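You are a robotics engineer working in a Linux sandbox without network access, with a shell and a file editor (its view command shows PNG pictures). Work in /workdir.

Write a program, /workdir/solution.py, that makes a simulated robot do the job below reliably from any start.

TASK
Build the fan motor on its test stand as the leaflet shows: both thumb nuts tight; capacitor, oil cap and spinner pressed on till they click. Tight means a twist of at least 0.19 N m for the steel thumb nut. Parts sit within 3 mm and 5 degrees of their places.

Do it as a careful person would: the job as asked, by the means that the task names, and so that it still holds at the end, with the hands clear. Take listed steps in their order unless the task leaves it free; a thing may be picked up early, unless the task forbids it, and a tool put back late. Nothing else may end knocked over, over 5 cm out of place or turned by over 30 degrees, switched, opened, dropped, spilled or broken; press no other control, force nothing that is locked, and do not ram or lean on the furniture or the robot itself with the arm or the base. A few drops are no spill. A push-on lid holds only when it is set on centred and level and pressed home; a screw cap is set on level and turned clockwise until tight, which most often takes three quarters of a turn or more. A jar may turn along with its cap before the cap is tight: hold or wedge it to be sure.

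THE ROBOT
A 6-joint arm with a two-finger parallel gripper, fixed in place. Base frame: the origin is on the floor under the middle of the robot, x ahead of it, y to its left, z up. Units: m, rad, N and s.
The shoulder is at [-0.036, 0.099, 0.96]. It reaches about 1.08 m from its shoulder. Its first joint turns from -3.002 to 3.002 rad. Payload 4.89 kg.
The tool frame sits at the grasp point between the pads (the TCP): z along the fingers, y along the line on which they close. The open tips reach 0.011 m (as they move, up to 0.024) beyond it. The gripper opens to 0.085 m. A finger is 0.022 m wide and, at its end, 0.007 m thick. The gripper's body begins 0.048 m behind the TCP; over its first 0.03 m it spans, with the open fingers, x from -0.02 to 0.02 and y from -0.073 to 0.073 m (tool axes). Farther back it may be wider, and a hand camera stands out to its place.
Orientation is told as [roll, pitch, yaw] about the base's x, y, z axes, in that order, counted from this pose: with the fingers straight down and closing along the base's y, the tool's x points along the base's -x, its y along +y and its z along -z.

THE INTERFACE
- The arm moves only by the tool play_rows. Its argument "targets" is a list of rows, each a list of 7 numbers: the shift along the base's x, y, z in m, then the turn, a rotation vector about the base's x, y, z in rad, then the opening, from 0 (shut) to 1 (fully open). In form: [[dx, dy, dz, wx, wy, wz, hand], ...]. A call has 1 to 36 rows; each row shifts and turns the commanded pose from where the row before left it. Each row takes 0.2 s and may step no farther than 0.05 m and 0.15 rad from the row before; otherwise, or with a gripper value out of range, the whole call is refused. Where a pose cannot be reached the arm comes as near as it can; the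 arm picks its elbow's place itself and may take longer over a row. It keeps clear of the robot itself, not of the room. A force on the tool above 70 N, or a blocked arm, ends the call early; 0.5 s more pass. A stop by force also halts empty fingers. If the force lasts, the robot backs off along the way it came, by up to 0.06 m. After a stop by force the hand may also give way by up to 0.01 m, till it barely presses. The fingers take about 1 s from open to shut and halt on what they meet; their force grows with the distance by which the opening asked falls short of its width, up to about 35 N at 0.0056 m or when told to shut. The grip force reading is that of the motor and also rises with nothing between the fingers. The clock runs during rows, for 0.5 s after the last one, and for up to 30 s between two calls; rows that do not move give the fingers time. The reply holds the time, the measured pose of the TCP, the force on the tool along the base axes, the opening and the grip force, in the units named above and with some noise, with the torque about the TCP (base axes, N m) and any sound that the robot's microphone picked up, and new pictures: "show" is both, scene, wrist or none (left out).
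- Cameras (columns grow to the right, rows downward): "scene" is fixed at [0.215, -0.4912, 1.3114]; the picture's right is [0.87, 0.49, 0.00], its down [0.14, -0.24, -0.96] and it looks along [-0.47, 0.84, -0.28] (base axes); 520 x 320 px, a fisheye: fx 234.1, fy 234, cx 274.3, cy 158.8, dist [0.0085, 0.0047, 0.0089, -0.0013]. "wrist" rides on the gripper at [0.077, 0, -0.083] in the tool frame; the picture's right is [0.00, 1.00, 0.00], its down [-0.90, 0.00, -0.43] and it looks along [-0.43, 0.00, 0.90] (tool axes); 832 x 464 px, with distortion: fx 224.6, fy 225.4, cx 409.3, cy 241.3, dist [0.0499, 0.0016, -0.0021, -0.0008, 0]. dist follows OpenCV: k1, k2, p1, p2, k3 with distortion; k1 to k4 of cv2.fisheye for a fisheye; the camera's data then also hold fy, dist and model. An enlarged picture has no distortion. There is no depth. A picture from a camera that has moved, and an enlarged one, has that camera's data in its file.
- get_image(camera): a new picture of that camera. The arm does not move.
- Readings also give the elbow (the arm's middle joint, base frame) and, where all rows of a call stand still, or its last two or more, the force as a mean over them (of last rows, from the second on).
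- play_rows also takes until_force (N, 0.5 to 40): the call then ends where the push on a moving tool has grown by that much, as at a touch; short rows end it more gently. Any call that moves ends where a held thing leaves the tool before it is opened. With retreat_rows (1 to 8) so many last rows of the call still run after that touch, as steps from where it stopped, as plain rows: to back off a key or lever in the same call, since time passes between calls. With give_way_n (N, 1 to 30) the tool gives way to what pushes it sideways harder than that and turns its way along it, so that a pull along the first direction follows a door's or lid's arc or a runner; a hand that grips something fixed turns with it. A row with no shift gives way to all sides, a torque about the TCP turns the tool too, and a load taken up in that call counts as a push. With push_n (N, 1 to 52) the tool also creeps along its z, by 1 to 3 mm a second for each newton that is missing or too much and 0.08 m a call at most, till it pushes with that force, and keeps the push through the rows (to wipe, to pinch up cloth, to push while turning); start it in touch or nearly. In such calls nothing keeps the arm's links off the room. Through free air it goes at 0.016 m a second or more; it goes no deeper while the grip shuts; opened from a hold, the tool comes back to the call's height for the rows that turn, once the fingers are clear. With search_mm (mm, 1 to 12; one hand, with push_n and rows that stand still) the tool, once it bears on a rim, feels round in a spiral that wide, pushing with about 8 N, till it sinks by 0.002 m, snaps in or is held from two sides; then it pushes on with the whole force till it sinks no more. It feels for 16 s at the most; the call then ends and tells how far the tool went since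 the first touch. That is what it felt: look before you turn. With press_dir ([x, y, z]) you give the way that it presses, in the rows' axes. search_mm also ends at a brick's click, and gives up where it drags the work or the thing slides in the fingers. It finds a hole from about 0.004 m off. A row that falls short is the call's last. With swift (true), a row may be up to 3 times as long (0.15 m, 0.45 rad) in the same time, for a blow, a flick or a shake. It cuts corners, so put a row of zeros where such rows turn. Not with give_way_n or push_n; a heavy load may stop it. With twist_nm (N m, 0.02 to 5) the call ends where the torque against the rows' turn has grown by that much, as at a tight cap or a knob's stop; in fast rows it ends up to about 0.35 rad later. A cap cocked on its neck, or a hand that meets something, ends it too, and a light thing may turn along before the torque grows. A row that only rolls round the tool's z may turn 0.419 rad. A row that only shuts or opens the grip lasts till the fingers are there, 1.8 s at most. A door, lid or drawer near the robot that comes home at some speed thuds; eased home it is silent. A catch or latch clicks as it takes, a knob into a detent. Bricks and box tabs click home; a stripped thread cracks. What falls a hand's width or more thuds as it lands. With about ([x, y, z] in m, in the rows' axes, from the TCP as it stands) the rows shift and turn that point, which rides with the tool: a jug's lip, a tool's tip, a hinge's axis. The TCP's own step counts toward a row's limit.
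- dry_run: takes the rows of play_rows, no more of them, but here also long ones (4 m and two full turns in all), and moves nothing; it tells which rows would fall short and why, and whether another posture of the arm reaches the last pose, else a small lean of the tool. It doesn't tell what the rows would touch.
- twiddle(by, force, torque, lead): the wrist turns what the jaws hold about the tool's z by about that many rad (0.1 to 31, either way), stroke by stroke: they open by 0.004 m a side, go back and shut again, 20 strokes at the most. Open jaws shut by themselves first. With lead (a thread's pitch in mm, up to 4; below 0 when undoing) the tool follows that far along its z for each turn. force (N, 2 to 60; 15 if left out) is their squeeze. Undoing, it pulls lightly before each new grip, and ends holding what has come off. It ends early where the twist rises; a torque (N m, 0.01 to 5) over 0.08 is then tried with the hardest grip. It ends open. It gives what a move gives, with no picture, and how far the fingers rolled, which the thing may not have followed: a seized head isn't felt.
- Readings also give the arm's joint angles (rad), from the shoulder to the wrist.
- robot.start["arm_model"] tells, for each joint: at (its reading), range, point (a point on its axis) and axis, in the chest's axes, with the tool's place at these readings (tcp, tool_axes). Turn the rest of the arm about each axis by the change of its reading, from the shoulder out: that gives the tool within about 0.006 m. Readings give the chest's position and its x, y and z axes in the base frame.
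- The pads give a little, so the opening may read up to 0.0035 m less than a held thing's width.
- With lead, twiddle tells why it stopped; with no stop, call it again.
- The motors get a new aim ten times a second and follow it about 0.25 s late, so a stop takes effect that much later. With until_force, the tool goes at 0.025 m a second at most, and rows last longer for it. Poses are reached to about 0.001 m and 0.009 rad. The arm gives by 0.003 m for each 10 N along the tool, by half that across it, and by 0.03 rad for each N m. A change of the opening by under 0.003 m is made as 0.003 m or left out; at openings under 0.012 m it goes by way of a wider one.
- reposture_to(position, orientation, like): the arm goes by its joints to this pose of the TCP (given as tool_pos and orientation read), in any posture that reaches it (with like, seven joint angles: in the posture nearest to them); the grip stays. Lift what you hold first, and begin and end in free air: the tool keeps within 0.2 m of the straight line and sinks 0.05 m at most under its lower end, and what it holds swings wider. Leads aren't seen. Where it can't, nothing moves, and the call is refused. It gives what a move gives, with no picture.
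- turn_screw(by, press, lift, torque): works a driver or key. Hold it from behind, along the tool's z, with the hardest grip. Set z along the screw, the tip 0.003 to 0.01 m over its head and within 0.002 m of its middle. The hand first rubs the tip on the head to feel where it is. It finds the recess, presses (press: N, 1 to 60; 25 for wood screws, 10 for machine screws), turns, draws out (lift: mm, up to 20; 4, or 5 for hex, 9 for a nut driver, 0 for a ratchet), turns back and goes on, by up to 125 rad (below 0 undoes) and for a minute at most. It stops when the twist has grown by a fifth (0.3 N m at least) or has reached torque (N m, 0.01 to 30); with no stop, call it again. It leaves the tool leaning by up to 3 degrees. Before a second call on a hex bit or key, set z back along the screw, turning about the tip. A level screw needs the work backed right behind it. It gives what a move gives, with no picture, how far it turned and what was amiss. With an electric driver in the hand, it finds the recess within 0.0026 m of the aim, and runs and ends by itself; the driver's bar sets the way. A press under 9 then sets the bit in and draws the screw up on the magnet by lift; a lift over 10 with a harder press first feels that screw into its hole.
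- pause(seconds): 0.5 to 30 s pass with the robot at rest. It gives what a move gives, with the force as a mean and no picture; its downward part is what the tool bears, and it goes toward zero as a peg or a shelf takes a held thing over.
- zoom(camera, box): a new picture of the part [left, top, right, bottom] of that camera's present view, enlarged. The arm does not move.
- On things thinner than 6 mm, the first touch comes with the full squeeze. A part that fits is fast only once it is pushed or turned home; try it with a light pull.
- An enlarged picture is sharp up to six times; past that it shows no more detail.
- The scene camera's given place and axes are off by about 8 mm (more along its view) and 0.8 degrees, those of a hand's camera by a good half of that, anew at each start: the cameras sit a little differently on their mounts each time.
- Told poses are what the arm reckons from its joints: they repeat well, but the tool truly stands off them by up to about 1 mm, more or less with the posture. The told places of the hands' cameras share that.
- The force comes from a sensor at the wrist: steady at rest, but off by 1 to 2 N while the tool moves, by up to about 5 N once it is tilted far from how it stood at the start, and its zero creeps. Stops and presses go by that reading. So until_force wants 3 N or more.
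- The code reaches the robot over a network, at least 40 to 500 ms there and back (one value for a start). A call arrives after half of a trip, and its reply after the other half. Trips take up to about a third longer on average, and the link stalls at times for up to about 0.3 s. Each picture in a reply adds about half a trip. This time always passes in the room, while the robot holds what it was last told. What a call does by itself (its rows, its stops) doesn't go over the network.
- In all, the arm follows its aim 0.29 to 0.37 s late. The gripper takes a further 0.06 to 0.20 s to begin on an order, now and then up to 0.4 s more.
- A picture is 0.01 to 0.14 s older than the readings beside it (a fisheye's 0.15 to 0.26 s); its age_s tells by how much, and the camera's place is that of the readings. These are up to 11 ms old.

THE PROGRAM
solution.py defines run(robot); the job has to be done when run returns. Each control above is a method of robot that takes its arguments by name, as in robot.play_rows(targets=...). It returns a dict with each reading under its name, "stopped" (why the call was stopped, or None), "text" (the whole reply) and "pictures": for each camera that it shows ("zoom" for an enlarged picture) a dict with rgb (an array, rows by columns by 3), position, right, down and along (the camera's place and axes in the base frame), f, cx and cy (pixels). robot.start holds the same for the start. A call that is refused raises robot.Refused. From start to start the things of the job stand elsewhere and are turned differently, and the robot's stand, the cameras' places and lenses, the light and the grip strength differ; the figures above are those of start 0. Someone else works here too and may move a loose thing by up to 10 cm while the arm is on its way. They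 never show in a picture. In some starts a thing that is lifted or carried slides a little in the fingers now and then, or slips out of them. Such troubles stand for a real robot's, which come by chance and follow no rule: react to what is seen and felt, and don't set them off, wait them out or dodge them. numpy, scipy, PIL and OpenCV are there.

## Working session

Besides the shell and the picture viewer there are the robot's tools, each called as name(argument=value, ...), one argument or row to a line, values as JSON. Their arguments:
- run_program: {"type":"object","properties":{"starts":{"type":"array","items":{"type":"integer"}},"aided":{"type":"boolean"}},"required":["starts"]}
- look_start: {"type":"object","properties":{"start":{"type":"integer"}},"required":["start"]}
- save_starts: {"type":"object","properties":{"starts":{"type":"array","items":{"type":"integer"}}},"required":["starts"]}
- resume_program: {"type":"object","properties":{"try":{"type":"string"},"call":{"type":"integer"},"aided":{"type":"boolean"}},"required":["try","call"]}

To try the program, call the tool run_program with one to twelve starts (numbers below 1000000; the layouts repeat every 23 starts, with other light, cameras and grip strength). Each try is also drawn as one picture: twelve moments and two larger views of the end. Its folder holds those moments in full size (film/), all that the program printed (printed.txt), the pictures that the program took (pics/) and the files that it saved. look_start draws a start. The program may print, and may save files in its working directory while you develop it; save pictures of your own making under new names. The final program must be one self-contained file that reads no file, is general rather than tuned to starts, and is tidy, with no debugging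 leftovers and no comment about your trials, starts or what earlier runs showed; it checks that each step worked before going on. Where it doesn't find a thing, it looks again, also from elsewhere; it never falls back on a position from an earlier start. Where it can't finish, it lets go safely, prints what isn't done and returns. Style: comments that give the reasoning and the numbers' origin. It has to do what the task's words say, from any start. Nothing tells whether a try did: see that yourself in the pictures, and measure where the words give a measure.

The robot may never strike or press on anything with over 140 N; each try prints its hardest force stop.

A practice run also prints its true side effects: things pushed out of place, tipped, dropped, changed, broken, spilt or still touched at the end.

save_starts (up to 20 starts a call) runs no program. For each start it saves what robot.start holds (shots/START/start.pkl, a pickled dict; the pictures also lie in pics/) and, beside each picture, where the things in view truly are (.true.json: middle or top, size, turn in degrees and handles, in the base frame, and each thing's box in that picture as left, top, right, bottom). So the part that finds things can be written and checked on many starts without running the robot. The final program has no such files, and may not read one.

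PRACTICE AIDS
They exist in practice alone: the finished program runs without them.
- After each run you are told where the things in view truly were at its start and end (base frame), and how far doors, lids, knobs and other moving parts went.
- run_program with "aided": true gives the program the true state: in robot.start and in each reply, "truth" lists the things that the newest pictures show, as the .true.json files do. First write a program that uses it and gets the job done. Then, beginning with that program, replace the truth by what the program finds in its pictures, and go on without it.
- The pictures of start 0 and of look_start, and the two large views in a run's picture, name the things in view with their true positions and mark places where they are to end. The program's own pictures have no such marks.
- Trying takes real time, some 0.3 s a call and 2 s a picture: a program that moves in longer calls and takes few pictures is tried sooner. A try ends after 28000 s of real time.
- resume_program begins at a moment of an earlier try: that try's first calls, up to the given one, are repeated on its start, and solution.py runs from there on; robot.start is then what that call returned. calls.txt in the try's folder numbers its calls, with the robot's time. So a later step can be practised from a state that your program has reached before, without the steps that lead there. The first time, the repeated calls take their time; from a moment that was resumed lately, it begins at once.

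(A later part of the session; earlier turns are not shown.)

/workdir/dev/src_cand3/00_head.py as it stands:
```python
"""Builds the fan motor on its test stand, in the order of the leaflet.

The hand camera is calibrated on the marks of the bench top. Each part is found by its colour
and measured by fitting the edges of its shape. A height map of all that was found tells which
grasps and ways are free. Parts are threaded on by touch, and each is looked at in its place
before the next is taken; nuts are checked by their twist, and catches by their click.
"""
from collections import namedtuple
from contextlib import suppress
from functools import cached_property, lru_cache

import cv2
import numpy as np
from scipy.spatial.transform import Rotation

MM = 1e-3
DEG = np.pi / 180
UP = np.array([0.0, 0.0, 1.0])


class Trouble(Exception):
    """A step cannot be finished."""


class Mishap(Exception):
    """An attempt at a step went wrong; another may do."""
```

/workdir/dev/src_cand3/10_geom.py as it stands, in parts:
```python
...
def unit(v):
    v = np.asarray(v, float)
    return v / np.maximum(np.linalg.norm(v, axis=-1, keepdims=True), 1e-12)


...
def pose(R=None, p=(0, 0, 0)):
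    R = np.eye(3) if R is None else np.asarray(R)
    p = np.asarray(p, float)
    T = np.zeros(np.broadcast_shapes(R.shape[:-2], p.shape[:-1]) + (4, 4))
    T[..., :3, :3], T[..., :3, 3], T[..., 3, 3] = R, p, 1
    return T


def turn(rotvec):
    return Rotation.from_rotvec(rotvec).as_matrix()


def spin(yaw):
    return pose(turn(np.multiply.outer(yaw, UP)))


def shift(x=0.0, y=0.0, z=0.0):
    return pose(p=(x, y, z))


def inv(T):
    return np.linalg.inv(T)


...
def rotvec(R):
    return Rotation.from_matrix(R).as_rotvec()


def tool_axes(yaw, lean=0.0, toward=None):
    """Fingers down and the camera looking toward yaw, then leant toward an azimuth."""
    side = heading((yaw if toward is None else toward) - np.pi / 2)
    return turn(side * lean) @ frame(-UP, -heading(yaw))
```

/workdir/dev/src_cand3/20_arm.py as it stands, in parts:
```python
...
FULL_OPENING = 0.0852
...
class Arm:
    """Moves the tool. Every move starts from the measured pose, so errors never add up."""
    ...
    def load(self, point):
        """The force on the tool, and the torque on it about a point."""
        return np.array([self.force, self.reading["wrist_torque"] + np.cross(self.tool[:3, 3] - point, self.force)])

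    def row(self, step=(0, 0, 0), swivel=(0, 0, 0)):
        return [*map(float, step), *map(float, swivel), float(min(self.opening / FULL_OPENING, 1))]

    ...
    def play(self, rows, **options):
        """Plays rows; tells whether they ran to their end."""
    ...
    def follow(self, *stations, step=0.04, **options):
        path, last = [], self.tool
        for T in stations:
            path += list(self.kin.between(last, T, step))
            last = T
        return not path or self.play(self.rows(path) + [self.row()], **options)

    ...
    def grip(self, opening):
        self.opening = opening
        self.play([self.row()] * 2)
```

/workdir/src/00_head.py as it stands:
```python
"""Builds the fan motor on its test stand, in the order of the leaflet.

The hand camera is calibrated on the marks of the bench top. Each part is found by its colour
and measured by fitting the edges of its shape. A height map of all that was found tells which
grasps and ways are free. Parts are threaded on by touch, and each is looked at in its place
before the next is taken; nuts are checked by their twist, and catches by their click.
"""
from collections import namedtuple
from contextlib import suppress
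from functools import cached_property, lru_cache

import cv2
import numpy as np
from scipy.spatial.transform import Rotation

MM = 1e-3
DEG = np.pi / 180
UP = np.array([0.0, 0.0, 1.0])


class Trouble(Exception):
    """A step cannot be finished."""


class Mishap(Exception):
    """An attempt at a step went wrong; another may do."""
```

run_program(
  starts=[1066,1065,1060,1061,1062,1063],
  aided=true,
)

```text
start 1066: the program ran to its end; ended at 429 s after 231 calls; force stops 0; side effects: none; picture: runs/051_start1066/film.png
truly, at the start (base frame, m): motor test stand middle [0.612, 0.553, 0.812], turned -43.0 degrees; rubber mount middle [0.284, 0.708, 0.776], turned 83.0 degrees; rubber mount middle [0.344, 0.677, 0.776], turned -180.0 degrees; red rear bracket middle [0.461, 0.557, 0.78], turned 129.0 degrees; sleeve bearing middle [0.477, 0.786, 0.776], turned 98.0 degrees; felt ring middle [0.343, 0.753, 0.778], turned -45.0 degrees; sleeve bearing middle [0.529, 0.822, 0.768], turned 136.0 degrees; felt ring middle [0.385, 0.711, 0.778], turned -45.0 degrees; wound stator middle [0.515, 0.689, 0.785], turned -43.0 degrees; cage rotor middle [0.73, 0.433, 0.82], turned 43.0 degrees; yellow spacer middle [0.705, 0.626, 0.765], turned 98.0 degrees; silver front bracket middle [0.42, 0.765, 0.782], turned 132.0 degrees; teal fan blade middle [0.87, 0.285, 0.783], turned 48.0 degrees; steel thumb nut middle [0.561, 0.437, 0.769], turned 29.0 degrees; steel thumb nut middle [0.757, 0.328, 0.778], turned 59.0 degrees; black oil cap middle [0.75, 0.223, 0.777], turned -84.0 degrees
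truly, at the end (base frame, m): motor test stand middle [0.612, 0.553, 0.812], turned -43.0 degrees; rubber mount middle [0.284, 0.708, 0.776], turned 83.0 degrees; rubber mount middle [0.344, 0.677, 0.776], turned -180.0 degrees; red rear bracket middle [0.461, 0.557, 0.78], turned 129.0 degrees; felt ring middle [0.343, 0.753, 0.778], turned -45.0 degrees; sleeve bearing middle [0.529, 0.822, 0.768], turned 136.0 degrees; felt ring middle [0.385, 0.711, 0.778], turned -45.0 degrees; wound stator middle [0.515, 0.689, 0.785], turned -43.0 degrees; cage rotor middle [0.73, 0.433, 0.82], turned 43.0 degrees; silver front bracket middle [0.42, 0.765, 0.782], turned 132.0 degrees; teal fan blade middle [0.87, 0.285, 0.783], turned 48.0 degrees; steel thumb nut middle [0.561, 0.437, 0.769], turned 29.0 degrees; steel thumb nut middle [0.757, 0.328, 0.778], turned 59.0 degrees; black oil cap middle [0.75, 0.223, 0.777], turned -84.0 degrees; cream spinner middle [0.812, 0.543, 0.77], turned -79.0 degrees; blue run capacitor middle [0.504, 0.856, 0.773], turned -2.0 degrees

start 1065: the program ran to its end; ended at 477 s after 229 calls; force stops 0; side effects: none; picture: runs/051_start1065/film.png
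truly, at the start (base frame, m): motor test stand middle [0.451, 0.684, 0.812], turned 13.0 degrees; rubber mount middle [0.389, 0.931, 0.776], turned -139.0 degrees; red rear bracket middle [0.307, 0.789, 0.788], turned -45.0 degrees; sleeve bearing middle [0.257, 0.738, 0.776], turned 141.0 degrees; felt ring middle [0.201, 0.895, 0.778], turned -45.0 degrees; sleeve bearing middle [0.283, 0.721, 0.776], turned -45.0 degrees; felt ring middle [0.244, 0.852, 0.778], turned -45.0 degrees; wound stator middle [0.374, 0.838, 0.785], turned 161.0 degrees; cage rotor middle [0.666, 0.673, 0.829], turned -11.0 degrees; yellow spacer middle [0.619, 0.57, 0.774], turned 39.0 degrees; silver front bracket middle [0.28, 0.976, 0.782], turned -88.0 degrees; teal fan blade middle [0.817, 0.475, 0.781], turned -73.0 degrees; steel thumb nut middle [0.522, 0.571, 0.773], turned 45.0 degrees; steel thumb nut middle [0.684, 0.361, 0.778], turned -46.0 degrees; black oil cap middle [0.563, 0.45, 0.777], turned 120.0 degrees; cream spinner middle [0.617, 0.328, 0.774], turned 140.0 degrees
truly, at the end (base frame, m): motor test stand middle [0.451, 0.684, 0.812], turned 13.0 degrees; rubber mount middle [0.389, 0.931, 0.776], turned -139.0 degrees; red rear bracket middle [0.307, 0.789, 0.788], turned -45.0 degrees; felt ring middle [0.201, 0.895, 0.778], turned -45.0 degrees; felt ring middle [0.244, 0.852, 0.778], turned -45.0 degrees; wound stator middle [0.374, 0.838, 0.785], turned 161.0 degrees; cage rotor middle [0.666, 0.673, 0.829], turned -11.0 degrees; yellow spacer middle [0.619, 0.57, 0.774], turned 39.0 degrees; silver front bracket middle [0.28, 0.976, 0.782], turned -88.0 degrees; teal fan blade middle [0.817, 0.475, 0.781], turned -73.0 degrees; steel thumb nut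 middle [0.522, 0.571, 0.773], turned 45.0 degrees; steel thumb nut middle [0.684, 0.361, 0.778], turned -46.0 degrees; black oil cap middle [0.563, 0.45, 0.777], turned 120.0 degrees; cream spinner middle [0.617, 0.328, 0.774], turned 140.0 degrees; blue run capacitor middle [0.456, 0.904, 0.773], turned 29.0 degrees; rotor board middle [0.65, 0.502, 0.775], turned -45.0 degrees

start 1060: the program ran to its end; ended at 493 s after 235 calls; force stops 0; side effects: none; picture: runs/051_start1060/film.png
truly, at the start (base frame, m): motor test stand middle [0.615, 0.516, 0.812], turned -138.0 degrees; rubber mount middle [0.412, 0.751, 0.776], turned -71.0 degrees; rubber mount middle [0.361, 0.675, 0.776], turned -135.0 degrees; red rear bracket middle [0.457, 0.537, 0.772], turned 41.0 degrees; sleeve bearing middle [0.363, 0.612, 0.776], turned 165.0 degrees; felt ring middle [0.343, 0.753, 0.778], turned -45.0 degrees; sleeve bearing middle [0.537, 0.626, 0.767], turned -65.0 degrees; felt ring middle [0.385, 0.711, 0.778], turned -45.0 degrees; wound stator middle [0.497, 0.689, 0.785], turned -147.0 degrees; cage rotor middle [0.853, 0.415, 0.788], turned 48.0 degrees; silver front bracket middle [0.473, 0.828, 0.782], turned -40.0 degrees; teal fan blade middle [0.885, 0.361, 0.784], turned -42.0 degrees; steel thumb nut middle [0.681, 0.404, 0.778], turned 37.0 degrees; steel thumb nut middle [0.7, 0.303, 0.778], turned -41.0 degrees; black oil cap middle [0.815, 0.261, 0.777], turned 20.0 degrees; cream spinner middle [0.777, 0.215, 0.779], turned -137.0 degrees
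truly, at the end (base frame, m): motor test stand middle [0.615, 0.516, 0.812], turned -138.0 degrees; rubber mount middle [0.412, 0.751, 0.776], turned -71.0 degrees; rubber mount middle [0.361, 0.675, 0.776], turned -135.0 degrees; red rear bracket middle [0.457, 0.537, 0.772], turned 41.0 degrees; sleeve bearing middle [0.363, 0.612, 0.776], turned 165.0 degrees; felt ring middle [0.343, 0.753, 0.778], turned -45.0 degrees; felt ring middle [0.385, 0.711, 0.778], turned -45.0 degrees; cage rotor middle [0.853, 0.415, 0.788], turned 48.0 degrees; yellow spacer middle [0.747, 0.616, 0.765], turned 123.0 degrees; silver front bracket middle [0.473, 0.828, 0.782], turned -40.0 degrees; teal fan blade middle [0.885, 0.361, 0.784], turned -42.0 degrees; steel thumb nut middle [0.681, 0.404, 0.778], turned 37.0 degrees; steel thumb nut middle [0.7, 0.303, 0.778], turned -41.0 degrees; black oil cap middle [0.815, 0.261, 0.777], turned 20.0 degrees; cream spinner middle [0.777, 0.215, 0.779], turned -137.0 degrees; rotor board middle [0.792, 0.362, 0.775], turned -41.0 degrees

start 1061: the program ran to its end; ended at 437 s after 231 calls; force stops 0; side effects: none; picture: runs/051_start1061/film.png
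truly, at the start (base frame, m): motor test stand middle [0.48, 0.621, 0.812], turned -53.0 degrees; rubber mount middle [0.172, 0.712, 0.768], turned 135.0 degrees; rubber mount middle [0.411, 0.722, 0.767], turned 177.0 degrees; red rear bracket middle [0.267, 0.736, 0.785], turned 39.0 degrees; sleeve bearing middle [0.345, 0.74, 0.776], turned -112.0 degrees; felt ring middle [0.201, 0.824, 0.778], turned -45.0 degrees; sleeve bearing middle [0.466, 0.779, 0.767], turned 61.0 degrees; felt ring middle [0.244, 0.781, 0.778], turned -45.0 degrees; wound stator middle [0.396, 0.822, 0.785], turned 70.0 degrees; cage rotor middle [0.531, 0.736, 0.82], turned -132.0 degrees; yellow spacer middle [0.626, 0.52, 0.774], turned 18.0 degrees; silver front bracket middle [0.248, 0.872, 0.782], turned -35.0 degrees; teal fan blade middle [0.773, 0.381, 0.783], turned 39.0 degrees; steel thumb nut middle [0.555, 0.496, 0.778], turned 104.0 degrees; steel thumb nut middle [0.634, 0.348, 0.778], turned 159.0 degrees; black oil cap middle [0.587, 0.319, 0.777], turned -8.0 degrees
truly, at the end (base frame, m): motor test stand middle [0.48, 0.621, 0.812], turned -53.0 degrees; rubber mount middle [0.172, 0.712, 0.768], turned 135.0 degrees; red rear bracket middle [0.267, 0.736, 0.785], turned 39.0 degrees; felt ring middle [0.201, 0.824, 0.778], turned -45.0 degrees; felt ring middle [0.244, 0.781, 0.778], turned -45.0 degrees; wound stator middle [0.396, 0.822, 0.785], turned 70.0 degrees; cage rotor middle [0.531, 0.736, 0.82], turned -132.0 degrees; silver front bracket middle [0.248, 0.872, 0.782], turned -35.0 degrees; teal fan blade middle [0.773, 0.381, 0.783], turned 39.0 degrees; steel thumb nut middle [0.555, 0.496, 0.778], turned 104.0 degrees; steel thumb nut middle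 [0.634, 0.348, 0.778], turned 159.0 degrees; black oil cap middle [0.587, 0.319, 0.777], turned -8.0 degrees; cream spinner middle [0.628, 0.404, 0.779], turned -111.0 degrees; blue run capacitor middle [0.353, 0.693, 0.782], turned 27.0 degrees; stator board middle [0.29, 0.785, 0.769], turned -45.0 degrees

start 1062: the program ran to its end; ended at 491 s after 237 calls; force stops 0; side effects: none; picture: runs/051_start1062/film.png
truly, at the start (base frame, m): motor test stand middle [0.565, 0.63, 0.812], turned 156.0 degrees; rubber mount middle [0.349, 0.677, 0.776], turned -7.0 degrees; rubber mount middle [0.402, 0.788, 0.776], turned -89.0 degrees; red rear bracket middle [0.378, 0.718, 0.788], turned -45.0 degrees; sleeve bearing middle [0.293, 0.684, 0.776], turned -111.0 degrees; felt ring middle [0.272, 0.824, 0.778], turned -45.0 degrees; sleeve bearing middle [0.373, 0.608, 0.767], turned 143.0 degrees; felt ring middle [0.315, 0.781, 0.778], turned -45.0 degrees; wound stator middle [0.475, 0.774, 0.785], turned -123.0 degrees; cage rotor middle [0.707, 0.539, 0.832], turned -43.0 degrees; yellow spacer middle [0.696, 0.486, 0.774], turned 120.0 degrees; silver front bracket middle [0.346, 0.863, 0.782], turned -45.0 degrees; teal fan blade middle [0.867, 0.431, 0.783], turned -112.0 degrees; steel thumb nut middle [0.591, 0.46, 0.778], turned -132.0 degrees; steel thumb nut middle [0.728, 0.343, 0.778], turned 137.0 degrees; black oil cap middle [0.682, 0.298, 0.777], turned 178.0 degrees
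truly, at the end (base frame, m): motor test stand middle [0.565, 0.63, 0.812], turned 156.0 degrees; rubber mount middle [0.349, 0.677, 0.776], turned -7.0 degrees; rubber mount middle [0.402, 0.788, 0.776], turned -89.0 degrees; red rear bracket middle [0.378, 0.718, 0.788], turned -45.0 degrees; sleeve bearing middle [0.293, 0.684, 0.776], turned -111.0 degrees; felt ring middle [0.272, 0.824, 0.778], turned -45.0 degrees; sleeve bearing middle [0.373, 0.608, 0.767], turned 143.0 degrees; felt ring middle [0.315, 0.781, 0.778], turned -45.0 degrees; wound stator middle [0.475, 0.774, 0.785], turned -123.0 degrees; cage rotor middle [0.707, 0.539, 0.832], turned -43.0 degrees; silver front bracket middle [0.346, 0.863, 0.782], turned -45.0 degrees; teal fan blade middle [0.867, 0.431, 0.783], turned -112.0 degrees; steel thumb nut middle [0.591, 0.46, 0.778], turned -132.0 degrees; steel thumb nut middle [0.728, 0.343, 0.778], turned 137.0 degrees; black oil cap middle [0.682, 0.298, 0.777], turned 178.0 degrees; cream spinner middle [0.621, 0.334, 0.779], turned -162.0 degrees

start 1063: the program ran to its end; ended at 522 s after 233 calls; force stops 0; side effects: none; picture: runs/051_start1063/film.png
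truly, at the start (base frame, m): motor test stand middle [0.486, 0.491, 0.812], turned -38.0 degrees; rubber mount middle [0.227, 0.62, 0.776], turned -136.0 degrees; rubber mount middle [0.51, 0.672, 0.768], turned 60.0 degrees; red rear bracket middle [0.377, 0.623, 0.786], turned 137.0 degrees; sleeve bearing middle [0.259, 0.577, 0.776], turned -114.0 degrees; felt ring middle [0.237, 0.718, 0.778], turned -45.0 degrees; sleeve bearing middle [0.303, 0.797, 0.776], turned -163.0 degrees; felt ring middle [0.279, 0.675, 0.778], turned -45.0 degrees; wound stator middle [0.431, 0.664, 0.785], turned -47.0 degrees; cage rotor middle [0.581, 0.602, 0.82], turned -103.0 degrees; yellow spacer middle [0.635, 0.492, 0.765], turned -158.0 degrees; silver front bracket middle [0.45, 0.755, 0.774], turned 131.0 degrees; teal fan blade middle [0.833, 0.28, 0.781], turned 45.0 degrees; steel thumb nut middle [0.627, 0.343, 0.778], turned -96.0 degrees; steel thumb nut middle [0.72, 0.223, 0.778], turned -45.0 degrees; black oil cap middle [0.721, 0.363, 0.777], turned 13.0 degrees
truly, at the end (base frame, m): motor test stand middle [0.486, 0.491, 0.812], turned -38.0 degrees; rubber mount middle [0.227, 0.62, 0.776], turned -136.0 degrees; rubber mount middle [0.51, 0.672, 0.768], turned 60.0 degrees; red rear bracket middle [0.377, 0.623, 0.786], turned 137.0 degrees; sleeve bearing middle [0.259, 0.577, 0.776], turned -114.0 degrees; felt ring middle [0.237, 0.718, 0.778], turned -45.0 degrees; sleeve bearing middle [0.303, 0.797, 0.776], turned -163.0 degrees; felt ring middle [0.279, 0.675, 0.778], turned -45.0 degrees; wound stator middle [0.431, 0.664, 0.785], turned -47.0 degrees; cage rotor middle [0.581, 0.602, 0.82], turned -103.0 degrees; yellow spacer middle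 [0.635, 0.492, 0.765], turned -158.0 degrees; silver front bracket middle [0.45, 0.755, 0.774], turned 131.0 degrees; steel thumb nut middle [0.627, 0.343, 0.778], turned -96.0 degrees; steel thumb nut middle [0.72, 0.223, 0.778], turned -45.0 degrees; black oil cap middle [0.721, 0.363, 0.777], turned 13.0 degrees; cream spinner middle [0.655, 0.24, 0.779], turned -136.0 degrees
```

```bash
cd /workdir; cat > dev/t91.py <<'E'
import pickle,glob,sys,numpy as np
np.set_printoptions(precision=2,suppress=True,linewidth=200)
good=[]
for f in sorted(glob.glob('runs/%s_*/out.pkl'%sys.argv[1])):
    for e in pickle.load(open(f,'rb')):
        if e[0]=='move' or abs(e[1]-e[2]).max()>0.05: print(f[9:18],*e)
        else: good.append(e[1])
g=np.array(good); print(len(g)); print(np.histogram(g[:,4],np.arange(.3,2.9,.1)))
E
python3 dev/t91.py 051
```

```text
540
(array([ 0, 16, 40, 28, 40, 44, 30, 20, 20,  4,  0,  0,  0,  0,  0,  0,  2, 14, 38, 42, 58, 46, 54, 42,  2]), array([0.3, 0.4, 0.5, 0.6, 0.7, 0.8, 0.9, 1. , 1.1, 1.2, 1.3, 1.4, 1.5, 1.6, 1.7, 1.8, 1.9, 2. , 2.1, 2.2, 2.3, 2.4, 2.5, 2.6, 2.7, 2.8]))
```

```bash
cd /workdir && export OMP_NUM_THREADS=1 && rm -rf /tmp/slot* && cat src/00_head.py src/10_geom.py src/20_arm.py > solution.py && cat >> solution.py <<'E'

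def run(robot):
    import os
    np.set_printoptions(precision=2, suppress=True, linewidth=200)
    for v in range(20):
        try: os.mkdir('/workdir/dev/slot%d' % v); break
        except FileExistsError: pass
    arm = Arm(robot); kin = arm.kin
    q = lambda: np.array(arm.reading['joint angles'])[[0, 1, 3, 4, 5, 6]]
    z, y = unit(np.array([0.906, 0.014, -0.423])), unit(np.array([0.013, -1, -0.004]))
    P = pose(turn(rotvec(np.array([np.cross(y, z), y, z]).T)), np.array([0.144, 0.843, -0.034]) + kin.base)
    B = pose(p=kin.base)
    tests = [[(d, shift(z=d) @ P) for d in (.15, .1, .07, .04, .02, 0, -.03)],
             [(d, P @ spin(d)) for d in (.8, .4, .2, .1, .05, .02, 0)],
             [(d, P @ spin(-d)) for d in (.8, .4, .2, .1, .05, .02, 0)],
             [(d, P @ pose(turn([0, d * DEG, 0]))) for d in (-30, -20, -15, -10, -5, 0)],
             [(d, B @ spin(d) @ inv(B) @ P) for d in (.4, .2, .1, .05, .02, 0)],
             [(d, shift(y=d) @ P) for d in (-.15, -.1, -.06, -.03, 0)],
             [(d, P) for d in ('rest', .03, .045, .06, .07, 0.0852)],
             [(d, P) for d in ('moving', 'moving', 0)]][v]
    arm.follow(pose(tool_axes(80 * DEG), [0.2, 0.78, 1.0])); arm.grip(0.0226)
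    out = []
    for d, T in tests:
        arm.follow(T); a = q()
        if d == 'rest': arm.play([arm.row()] * 12)
        elif d == 'moving':
            arm.opening = FULL_OPENING; arm.play([arm.row(UP * 0.001)] * 6)
        else: arm.grip(d if v == 6 else FULL_OPENING)
        if abs(q() - a).max() > 0.15:
            print(v, 'fine', out, 'LURCH at', d, a, q(), arm.reading['orientation'], arm.width); open('text.txt', 'w').write(arm.reading['text']); return
        out.append((d, round(a[4], 2)))
        arm.grip(0.0226)
    print(v, 'fine', out)
E
rm -rf dev/slot*
```

```text
(no output)
```

run_program(
  starts=[1066,1066,1066,1066,1066,1066,1066,1066],
  aided=true,
)

```text
start 1066: the program ran to its end; ended at 15 s after 4 calls; force stops 1, the hardest at 475 N; side effects: pressed on bench with the arm or base; picture: runs/052_start1066/film.png
truly, at the start (base frame, m): motor test stand middle [0.612, 0.553, 0.812], turned -43.0 degrees; rubber mount middle [0.284, 0.708, 0.776], turned 83.0 degrees; rubber mount middle [0.344, 0.677, 0.776], turned -180.0 degrees; red rear bracket middle [0.461, 0.557, 0.78], turned 129.0 degrees; sleeve bearing middle [0.477, 0.786, 0.776], turned 98.0 degrees; felt ring middle [0.343, 0.753, 0.778], turned -45.0 degrees; sleeve bearing middle [0.529, 0.822, 0.768], turned 136.0 degrees; felt ring middle [0.385, 0.711, 0.778], turned -45.0 degrees; wound stator middle [0.515, 0.689, 0.785], turned -43.0 degrees; cage rotor middle [0.73, 0.433, 0.82], turned 43.0 degrees; yellow spacer middle [0.705, 0.626, 0.765], turned 98.0 degrees; silver front bracket middle [0.42, 0.765, 0.782], turned 132.0 degrees; teal fan blade middle [0.87, 0.285, 0.783], turned 48.0 degrees; steel thumb nut middle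 [0.561, 0.437, 0.769], turned 29.0 degrees; steel thumb nut middle [0.757, 0.328, 0.778], turned 59.0 degrees; black oil cap middle [0.75, 0.223, 0.777], turned -84.0 degrees
truly, at the end (base frame, m): motor test stand middle [0.612, 0.553, 0.812], turned -43.0 degrees; rubber mount middle [0.344, 0.677, 0.776], turned -180.0 degrees; red rear bracket middle [0.461, 0.557, 0.78], turned 129.0 degrees; sleeve bearing middle [0.477, 0.786, 0.776], turned 98.0 degrees; felt ring middle [0.343, 0.753, 0.778], turned -45.0 degrees; sleeve bearing middle [0.529, 0.822, 0.768], turned 136.0 degrees; felt ring middle [0.385, 0.711, 0.778], turned -45.0 degrees; wound stator middle [0.515, 0.689, 0.785], turned -43.0 degrees; cage rotor middle [0.73, 0.433, 0.82], turned 43.0 degrees; yellow spacer middle [0.705, 0.626, 0.765], turned 98.0 degrees; silver front bracket middle [0.42, 0.765, 0.782], turned 132.0 degrees; teal fan blade middle [0.87, 0.285, 0.783], turned 48.0 degrees; steel thumb nut middle [0.561, 0.437, 0.769], turned 29.0 degrees; steel thumb nut middle [0.757, 0.328, 0.778], turned 59.0 degrees; black oil cap middle [0.75, 0.223, 0.777], turned -84.0 degrees; cream spinner middle [0.812, 0.543, 0.77], turned -79.0 degrees
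0 fine [] LURCH at 0.15 [ 1.5   0.94  0.75  1.89  2.7  -1.78] [ 1.42  1.4   0.33  1.92  3.02 -1.47] [-1.189, 1.252, 1.806] 0.0268
```

run_program(
  starts=[8,31,54,77,100,123,146],
  aided=true,
)

```text
start 8: the program ran to its end; ended at 30 s after 10 calls; force stops 2, the hardest at 233 N; side effects: pressed on bench with the arm or base; picture: runs/053_start8/film.png
truly, at the start (base frame, m): motor test stand middle [0.612, 0.554, 0.812], turned -43.0 degrees; rubber mount middle [0.283, 0.708, 0.776], turned 83.0 degrees; rubber mount middle [0.343, 0.678, 0.776], turned -180.0 degrees; red rear bracket middle [0.46, 0.557, 0.78], turned 129.0 degrees; sleeve bearing middle [0.477, 0.786, 0.776], turned 98.0 degrees; felt ring middle [0.343, 0.753, 0.778], turned -45.0 degrees; sleeve bearing middle [0.529, 0.822, 0.768], turned 136.0 degrees; felt ring middle [0.385, 0.711, 0.778], turned -45.0 degrees; wound stator middle [0.515, 0.69, 0.785], turned -43.0 degrees; cage rotor middle [0.73, 0.433, 0.82], turned 43.0 degrees; yellow spacer middle [0.705, 0.626, 0.765], turned 98.0 degrees; silver front bracket middle [0.42, 0.765, 0.782], turned 132.0 degrees; teal fan blade middle [0.87, 0.285, 0.783], turned 48.0 degrees; steel thumb nut middle [0.561, 0.437, 0.769], turned 29.0 degrees; steel thumb nut middle [0.757, 0.329, 0.778], turned 59.0 degrees; black oil cap middle [0.75, 0.224, 0.777], turned -84.0 degrees
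truly, at the end (base frame, m): motor test stand middle [0.612, 0.554, 0.812], turned -43.0 degrees; rubber mount middle [0.283, 0.708, 0.776], turned 83.0 degrees; rubber mount middle [0.343, 0.678, 0.776], turned -180.0 degrees; red rear bracket middle [0.46, 0.557, 0.78], turned 129.0 degrees; sleeve bearing middle [0.477, 0.786, 0.776], turned 98.0 degrees; felt ring middle [0.343, 0.753, 0.778], turned -45.0 degrees; sleeve bearing middle [0.529, 0.822, 0.768], turned 136.0 degrees; felt ring middle [0.385, 0.711, 0.778], turned -45.0 degrees; wound stator middle [0.515, 0.69, 0.785], turned -43.0 degrees; cage rotor middle [0.73, 0.433, 0.82], turned 43.0 degrees; yellow spacer middle [0.705, 0.626, 0.765], turned 98.0 degrees; silver front bracket middle [0.42, 0.765, 0.782], turned 132.0 degrees; teal fan blade middle [0.87, 0.285, 0.783], turned 48.0 degrees; steel thumb nut middle [0.561, 0.437, 0.769], turned 29.0 degrees; steel thumb nut middle [0.757, 0.329, 0.778], turned 59.0 degrees; black oil cap middle [0.75, 0.224, 0.777], turned -84.0 degrees
2 fine [(0.8, np.float64(2.7)), (0.4, np.float64(2.69))] LURCH at 0.2 [ 1.5   1.07  0.89  2.14  2.7  -1.96] [ 1.47  1.27  0.8   2.54  2.79 -2.12] [0.148, 1.255, -2.925] 0.0372

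start 31: the program ran to its end; ended at 36 s after 16 calls; force stops 1, the hardest at 301 N; side effects: pressed on bench with the arm or base; picture: runs/053_start31/film.png
truly, at the start (base frame, m): motor test stand middle [0.612, 0.554, 0.812], turned -43.0 degrees; rubber mount middle [0.283, 0.708, 0.776], turned 83.0 degrees; rubber mount middle [0.343, 0.678, 0.776], turned -180.0 degrees; red rear bracket middle [0.46, 0.557, 0.78], turned 129.0 degrees; sleeve bearing middle [0.477, 0.786, 0.776], turned 98.0 degrees; felt ring middle [0.343, 0.753, 0.778], turned -45.0 degrees; sleeve bearing middle [0.529, 0.822, 0.768], turned 136.0 degrees; felt ring middle [0.385, 0.711, 0.778], turned -45.0 degrees; wound stator middle [0.515, 0.69, 0.785], turned -43.0 degrees; cage rotor middle [0.73, 0.433, 0.82], turned 43.0 degrees; yellow spacer middle [0.705, 0.626, 0.765], turned 98.0 degrees; silver front bracket middle [0.42, 0.765, 0.782], turned 132.0 degrees; teal fan blade middle [0.87, 0.285, 0.783], turned 48.0 degrees; steel thumb nut middle [0.561, 0.437, 0.769], turned 29.0 degrees; steel thumb nut middle [0.757, 0.329, 0.778], turned 59.0 degrees; black oil cap middle [0.75, 0.224, 0.777], turned -84.0 degrees
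truly, at the end (base frame, m): motor test stand middle [0.612, 0.554, 0.812], turned -43.0 degrees; rubber mount middle [0.283, 0.708, 0.776], turned 83.0 degrees; rubber mount middle [0.343, 0.678, 0.776], turned -180.0 degrees; red rear bracket middle [0.46, 0.557, 0.78], turned 129.0 degrees; sleeve bearing middle [0.477, 0.786, 0.776], turned 98.0 degrees; felt ring middle [0.343, 0.753, 0.778], turned -45.0 degrees; sleeve bearing middle [0.529, 0.822, 0.768], turned 136.0 degrees; felt ring middle [0.385, 0.711, 0.778], turned -45.0 degrees; wound stator middle [0.515, 0.69, 0.785], turned -43.0 degrees; cage rotor middle [0.73, 0.433, 0.82], turned 43.0 degrees; yellow spacer middle [0.705, 0.626, 0.765], turned 98.0 degrees; silver front bracket middle [0.42, 0.765, 0.782], turned 132.0 degrees; teal fan blade middle [0.87, 0.285, 0.783], turned 48.0 degrees; steel thumb nut middle [0.561, 0.437, 0.769], turned 29.0 degrees; steel thumb nut middle [0.757, 0.329, 0.778], turned 59.0 degrees; black oil cap middle [0.75, 0.224, 0.777], turned -84.0 degrees
6 fine [('rest', np.float64(2.7)), (0.03, np.float64(2.69)), (0.045, np.float64(2.7)), (0.06, np.float64(2.7))] LURCH at 0.07 [ 1.5   1.07  0.9   2.16  2.69 -1.78] [ 1.48  1.24  0.82  2.55  2.8  -1.86] [-0.636, 1.192, 2.55] 0.0452

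start 54: the program ran to its end; ended at 15 s after 4 calls; force stops 1, the hardest at 435 N; side effects: pressed on bench with the arm or base; picture: runs/053_start54/film.png
truly, at the start (base frame, m): motor test stand middle [0.612, 0.553, 0.812], turned -43.0 degrees; rubber mount middle [0.284, 0.708, 0.776], turned 83.0 degrees; rubber mount middle [0.344, 0.677, 0.776], turned -180.0 degrees; red rear bracket middle [0.461, 0.557, 0.78], turned 129.0 degrees; felt ring middle [0.343, 0.753, 0.778], turned -45.0 degrees; felt ring middle [0.385, 0.711, 0.778], turned -45.0 degrees; wound stator middle [0.515, 0.689, 0.785], turned -43.0 degrees; cage rotor middle [0.73, 0.433, 0.82], turned 43.0 degrees; yellow spacer middle [0.705, 0.626, 0.765], turned 98.0 degrees; silver front bracket middle [0.42, 0.765, 0.782], turned 132.0 degrees; teal fan blade middle [0.87, 0.285, 0.783], turned 48.0 degrees; steel thumb nut middle [0.561, 0.437, 0.769], turned 29.0 degrees; steel thumb nut middle [0.757, 0.328, 0.778], turned 59.0 degrees; black oil cap middle [0.75, 0.223, 0.777], turned -84.0 degrees; cream spinner middle [0.812, 0.543, 0.77], turned -79.0 degrees; blue run capacitor middle [0.504, 0.856, 0.773], turned -2.0 degrees
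truly, at the end (base frame, m): motor test stand middle [0.612, 0.553, 0.812], turned -43.0 degrees; rubber mount middle [0.284, 0.708, 0.776], turned 83.0 degrees; rubber mount middle [0.344, 0.677, 0.776], turned -180.0 degrees; red rear bracket middle [0.461, 0.557, 0.78], turned 129.0 degrees; sleeve bearing middle [0.477, 0.786, 0.776], turned 98.0 degrees; felt ring middle [0.343, 0.753, 0.778], turned -45.0 degrees; sleeve bearing middle [0.529, 0.822, 0.768], turned 136.0 degrees; felt ring middle [0.385, 0.711, 0.778], turned -45.0 degrees; wound stator middle [0.515, 0.689, 0.785], turned -43.0 degrees; cage rotor middle [0.73, 0.433, 0.82], turned 43.0 degrees; yellow spacer middle [0.705, 0.626, 0.765], turned 98.0 degrees; silver front bracket middle [0.42, 0.765, 0.782], turned 132.0 degrees; teal fan blade middle [0.87, 0.285, 0.783], turned 48.0 degrees; steel thumb nut middle [0.561, 0.437, 0.769], turned 29.0 degrees; steel thumb nut middle [0.757, 0.328, 0.778], turned 59.0 degrees; black oil cap middle [0.75, 0.223, 0.777], turned -84.0 degrees
7 fine [] LURCH at moving [ 1.5   1.07  0.91  2.16  2.7  -1.77] [ 1.44  1.46  0.57  2.19  3.   -1.53] [-0.965, 1.325, 2.051] 0.0275

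start 77: the program ran to its end; ended at 24 s after 10 calls; force stops 1, the hardest at 260 N; side effects: none; picture: runs/053_start77/film.png
truly, at the start (base frame, m): motor test stand middle [0.612, 0.553, 0.812], turned -43.0 degrees; rubber mount middle [0.284, 0.708, 0.776], turned 83.0 degrees; rubber mount middle [0.344, 0.677, 0.776], turned -180.0 degrees; red rear bracket middle [0.461, 0.557, 0.78], turned 129.0 degrees; sleeve bearing middle [0.477, 0.786, 0.776], turned 98.0 degrees; felt ring middle [0.343, 0.753, 0.778], turned -45.0 degrees; sleeve bearing middle [0.529, 0.822, 0.768], turned 136.0 degrees; felt ring middle [0.385, 0.711, 0.778], turned -45.0 degrees; wound stator middle [0.515, 0.689, 0.785], turned -43.0 degrees; cage rotor middle [0.73, 0.433, 0.82], turned 43.0 degrees; yellow spacer middle [0.705, 0.626, 0.765], turned 98.0 degrees; silver front bracket middle [0.42, 0.765, 0.782], turned 132.0 degrees; teal fan blade middle [0.87, 0.285, 0.783], turned 48.0 degrees; steel thumb nut middle [0.561, 0.437, 0.769], turned 29.0 degrees; steel thumb nut middle [0.757, 0.328, 0.778], turned 59.0 degrees; black oil cap middle [0.75, 0.223, 0.777], turned -84.0 degrees
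truly, at the end (base frame, m): motor test stand middle [0.612, 0.553, 0.812], turned -43.0 degrees; rubber mount middle [0.284, 0.708, 0.776], turned 83.0 degrees; rubber mount middle [0.344, 0.677, 0.776], turned -180.0 degrees; red rear bracket middle [0.461, 0.557, 0.78], turned 129.0 degrees; sleeve bearing middle [0.477, 0.786, 0.776], turned 98.0 degrees; felt ring middle [0.343, 0.753, 0.778], turned -45.0 degrees; sleeve bearing middle [0.529, 0.822, 0.768], turned 136.0 degrees; felt ring middle [0.385, 0.711, 0.778], turned -45.0 degrees; wound stator middle [0.515, 0.689, 0.785], turned -43.0 degrees; cage rotor middle [0.73, 0.433, 0.82], turned 43.0 degrees; yellow spacer middle [0.705, 0.626, 0.765], turned 98.0 degrees; silver front bracket middle [0.42, 0.765, 0.782], turned 132.0 degrees; teal fan blade middle [0.87, 0.285, 0.783], turned 48.0 degrees; steel thumb nut middle [0.561, 0.437, 0.769], turned 29.0 degrees; steel thumb nut middle [0.757, 0.328, 0.778], turned 59.0 degrees; black oil cap middle [0.75, 0.223, 0.777], turned -84.0 degrees
1 fine [(0.8, np.float64(2.7)), (0.4, np.float64(2.69))] LURCH at 0.2 [ 1.5   1.07  0.9   2.15  2.69 -1.56] [ 1.49  1.41  0.57  2.13  3.   -1.07] [-1.354, 0.902, 1.684] 0.0825

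start 100: the program ran to its end; ended at 14 s after 4 calls; force stops 1, the hardest at 384 N; side effects: none; picture: runs/053_start100/film.png
truly, at the start (base frame, m): motor test stand middle [0.612, 0.554, 0.812], turned -43.0 degrees; rubber mount middle [0.283, 0.708, 0.776], turned 83.0 degrees; rubber mount middle [0.343, 0.678, 0.776], turned -180.0 degrees; red rear bracket middle [0.46, 0.557, 0.78], turned 129.0 degrees; sleeve bearing middle [0.477, 0.786, 0.776], turned 98.0 degrees; felt ring middle [0.343, 0.753, 0.778], turned -45.0 degrees; sleeve bearing middle [0.529, 0.822, 0.768], turned 136.0 degrees; felt ring middle [0.385, 0.711, 0.778], turned -45.0 degrees; wound stator middle [0.515, 0.69, 0.785], turned -43.0 degrees; cage rotor middle [0.73, 0.433, 0.82], turned 43.0 degrees; silver front bracket middle [0.42, 0.765, 0.782], turned 132.0 degrees; teal fan blade middle [0.87, 0.285, 0.783], turned 48.0 degrees; steel thumb nut middle [0.561, 0.437, 0.769], turned 29.0 degrees; steel thumb nut middle [0.757, 0.329, 0.778], turned 59.0 degrees; black oil cap middle [0.75, 0.224, 0.777], turned -84.0 degrees; cream spinner middle [0.812, 0.543, 0.77], turned -79.0 degrees
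truly, at the end (base frame, m): motor test stand middle [0.612, 0.554, 0.812], turned -43.0 degrees; rubber mount middle [0.283, 0.708, 0.776], turned 83.0 degrees; rubber mount middle [0.343, 0.678, 0.776], turned -180.0 degrees; red rear bracket middle [0.46, 0.557, 0.78], turned 129.0 degrees; felt ring middle [0.343, 0.753, 0.778], turned -45.0 degrees; sleeve bearing middle [0.529, 0.822, 0.768], turned 136.0 degrees; felt ring middle [0.385, 0.711, 0.778], turned -45.0 degrees; wound stator middle [0.515, 0.69, 0.785], turned -43.0 degrees; cage rotor middle [0.73, 0.433, 0.82], turned 43.0 degrees; silver front bracket middle [0.42, 0.765, 0.782], turned 132.0 degrees; teal fan blade middle [0.87, 0.285, 0.783], turned 48.0 degrees; steel thumb nut middle [0.561, 0.437, 0.769], turned 29.0 degrees; steel thumb nut middle [0.757, 0.329, 0.778], turned 59.0 degrees; black oil cap middle [0.75, 0.224, 0.777], turned -84.0 degrees; cream spinner middle [0.812, 0.543, 0.77], turned -79.0 degrees; blue run capacitor middle [0.504, 0.856, 0.773], turned -2.0 degrees
4 fine [] LURCH at 0.4 [ 1.9   1.07  0.9   2.16  2.69 -1.77] [ 1.8   1.83  0.14  2.71  3.   -2.04] [-1.215, 1.272, 2.239] 0.0392

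start 123: the program ran to its end; ended at 14 s after 4 calls; force stops 1, the hardest at 410 N; side effects: stator board is still touched; pressed on bench with the arm or base; picture: runs/053_start123/film.png
truly, at the start (base frame, m): motor test stand middle [0.612, 0.553, 0.812], turned -43.0 degrees; rubber mount middle [0.284, 0.708, 0.776], turned 83.0 degrees; rubber mount middle [0.344, 0.677, 0.776], turned -180.0 degrees; red rear bracket middle [0.461, 0.557, 0.78], turned 129.0 degrees; sleeve bearing middle [0.477, 0.786, 0.776], turned 98.0 degrees; felt ring middle [0.343, 0.753, 0.778], turned -45.0 degrees; sleeve bearing middle [0.529, 0.822, 0.768], turned 136.0 degrees; felt ring middle [0.385, 0.711, 0.778], turned -45.0 degrees; wound stator middle [0.515, 0.689, 0.785], turned -43.0 degrees; cage rotor middle [0.73, 0.433, 0.82], turned 43.0 degrees; yellow spacer middle [0.705, 0.626, 0.765], turned 98.0 degrees; silver front bracket middle [0.42, 0.765, 0.782], turned 132.0 degrees; teal fan blade middle [0.87, 0.285, 0.783], turned 48.0 degrees; steel thumb nut middle [0.561, 0.437, 0.769], turned 29.0 degrees; steel thumb nut middle [0.757, 0.328, 0.778], turned 59.0 degrees; black oil cap middle [0.75, 0.223, 0.777], turned -84.0 degrees
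truly, at the end (base frame, m): motor test stand middle [0.612, 0.553, 0.812], turned -43.0 degrees; rubber mount middle [0.284, 0.708, 0.776], turned 83.0 degrees; rubber mount middle [0.344, 0.677, 0.776], turned -180.0 degrees; red rear bracket middle [0.461, 0.557, 0.78], turned 129.0 degrees; sleeve bearing middle [0.477, 0.786, 0.776], turned 98.0 degrees; felt ring middle [0.343, 0.753, 0.778], turned -45.0 degrees; sleeve bearing middle [0.529, 0.822, 0.768], turned 136.0 degrees; felt ring middle [0.385, 0.711, 0.778], turned -45.0 degrees; wound stator middle [0.515, 0.689, 0.785], turned -43.0 degrees; cage rotor middle [0.73, 0.433, 0.82], turned 43.0 degrees; yellow spacer middle [0.705, 0.626, 0.765], turned 98.0 degrees; silver front bracket middle [0.42, 0.765, 0.782], turned 132.0 degrees; teal fan blade middle [0.87, 0.285, 0.783], turned 48.0 degrees; steel thumb nut middle [0.561, 0.437, 0.769], turned 29.0 degrees; steel thumb nut middle [0.757, 0.328, 0.778], turned 59.0 degrees; black oil cap middle [0.75, 0.223, 0.777], turned -84.0 degrees
5 fine [] LURCH at -0.15 [ 1.49  0.76  1.55  2.53  2.69 -1.81] [ 1.35  1.25  0.96  2.63  3.01 -1.28] [-1.395, 0.845, 1.539] 0.0513

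start 146: the program ran to its end; ended at 44 s after 19 calls; force stops 1, the hardest at 331 N; side effects: pressed on bench with the arm or base; picture: runs/053_start146/film.png
truly, at the start (base frame, m): motor test stand middle [0.612, 0.554, 0.812], turned -43.0 degrees; rubber mount middle [0.343, 0.678, 0.776], turned -180.0 degrees; red rear bracket middle [0.46, 0.557, 0.78], turned 129.0 degrees; sleeve bearing middle [0.477, 0.786, 0.776], turned 98.0 degrees; sleeve bearing middle [0.529, 0.822, 0.768], turned 136.0 degrees; felt ring middle [0.385, 0.711, 0.778], turned -45.0 degrees; wound stator middle [0.515, 0.69, 0.785], turned -43.0 degrees; cage rotor middle [0.73, 0.433, 0.82], turned 43.0 degrees; yellow spacer middle [0.705, 0.626, 0.765], turned 98.0 degrees; silver front bracket middle [0.42, 0.765, 0.782], turned 132.0 degrees; teal fan blade middle [0.87, 0.285, 0.783], turned 48.0 degrees; steel thumb nut middle [0.561, 0.437, 0.769], turned 29.0 degrees; steel thumb nut middle [0.757, 0.329, 0.778], turned 59.0 degrees; black oil cap middle [0.75, 0.224, 0.777], turned -84.0 degrees; cream spinner middle [0.812, 0.543, 0.77], turned -79.0 degrees; blue run capacitor middle [0.504, 0.856, 0.773], turned -2.0 degrees
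truly, at the end (base frame, m): motor test stand middle [0.612, 0.554, 0.812], turned -43.0 degrees; rubber mount middle [0.283, 0.708, 0.776], turned 83.0 degrees; rubber mount middle [0.343, 0.678, 0.776], turned -180.0 degrees; red rear bracket middle [0.46, 0.557, 0.78], turned 129.0 degrees; sleeve bearing middle [0.477, 0.786, 0.776], turned 98.0 degrees; felt ring middle [0.343, 0.753, 0.778], turned -45.0 degrees; sleeve bearing middle [0.529, 0.822, 0.768], turned 136.0 degrees; felt ring middle [0.385, 0.711, 0.778], turned -45.0 degrees; wound stator middle [0.515, 0.69, 0.785], turned -43.0 degrees; cage rotor middle [0.73, 0.433, 0.82], turned 43.0 degrees; yellow spacer middle [0.705, 0.626, 0.765], turned 98.0 degrees; silver front bracket middle [0.42, 0.765, 0.782], turned 132.0 degrees; teal fan blade middle [0.87, 0.285, 0.783], turned 48.0 degrees; steel thumb nut middle [0.561, 0.437, 0.769], turned 29.0 degrees; steel thumb nut middle [0.757, 0.329, 0.778], turned 59.0 degrees; cream spinner middle [0.812, 0.543, 0.77], turned -79.0 degrees
3 fine [(-30, np.float64(2.17)), (-20, np.float64(2.34)), (-15, np.float64(2.44)), (-10, np.float64(2.52)), (-5, np.float64(2.61))] LURCH at 0 [ 1.5   1.07  0.91  2.17  2.69 -1.78] [ 1.41  1.76 -0.01  2.33  3.   -1.42] [-1.4, 0.815, 1.611] 0.0224
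```

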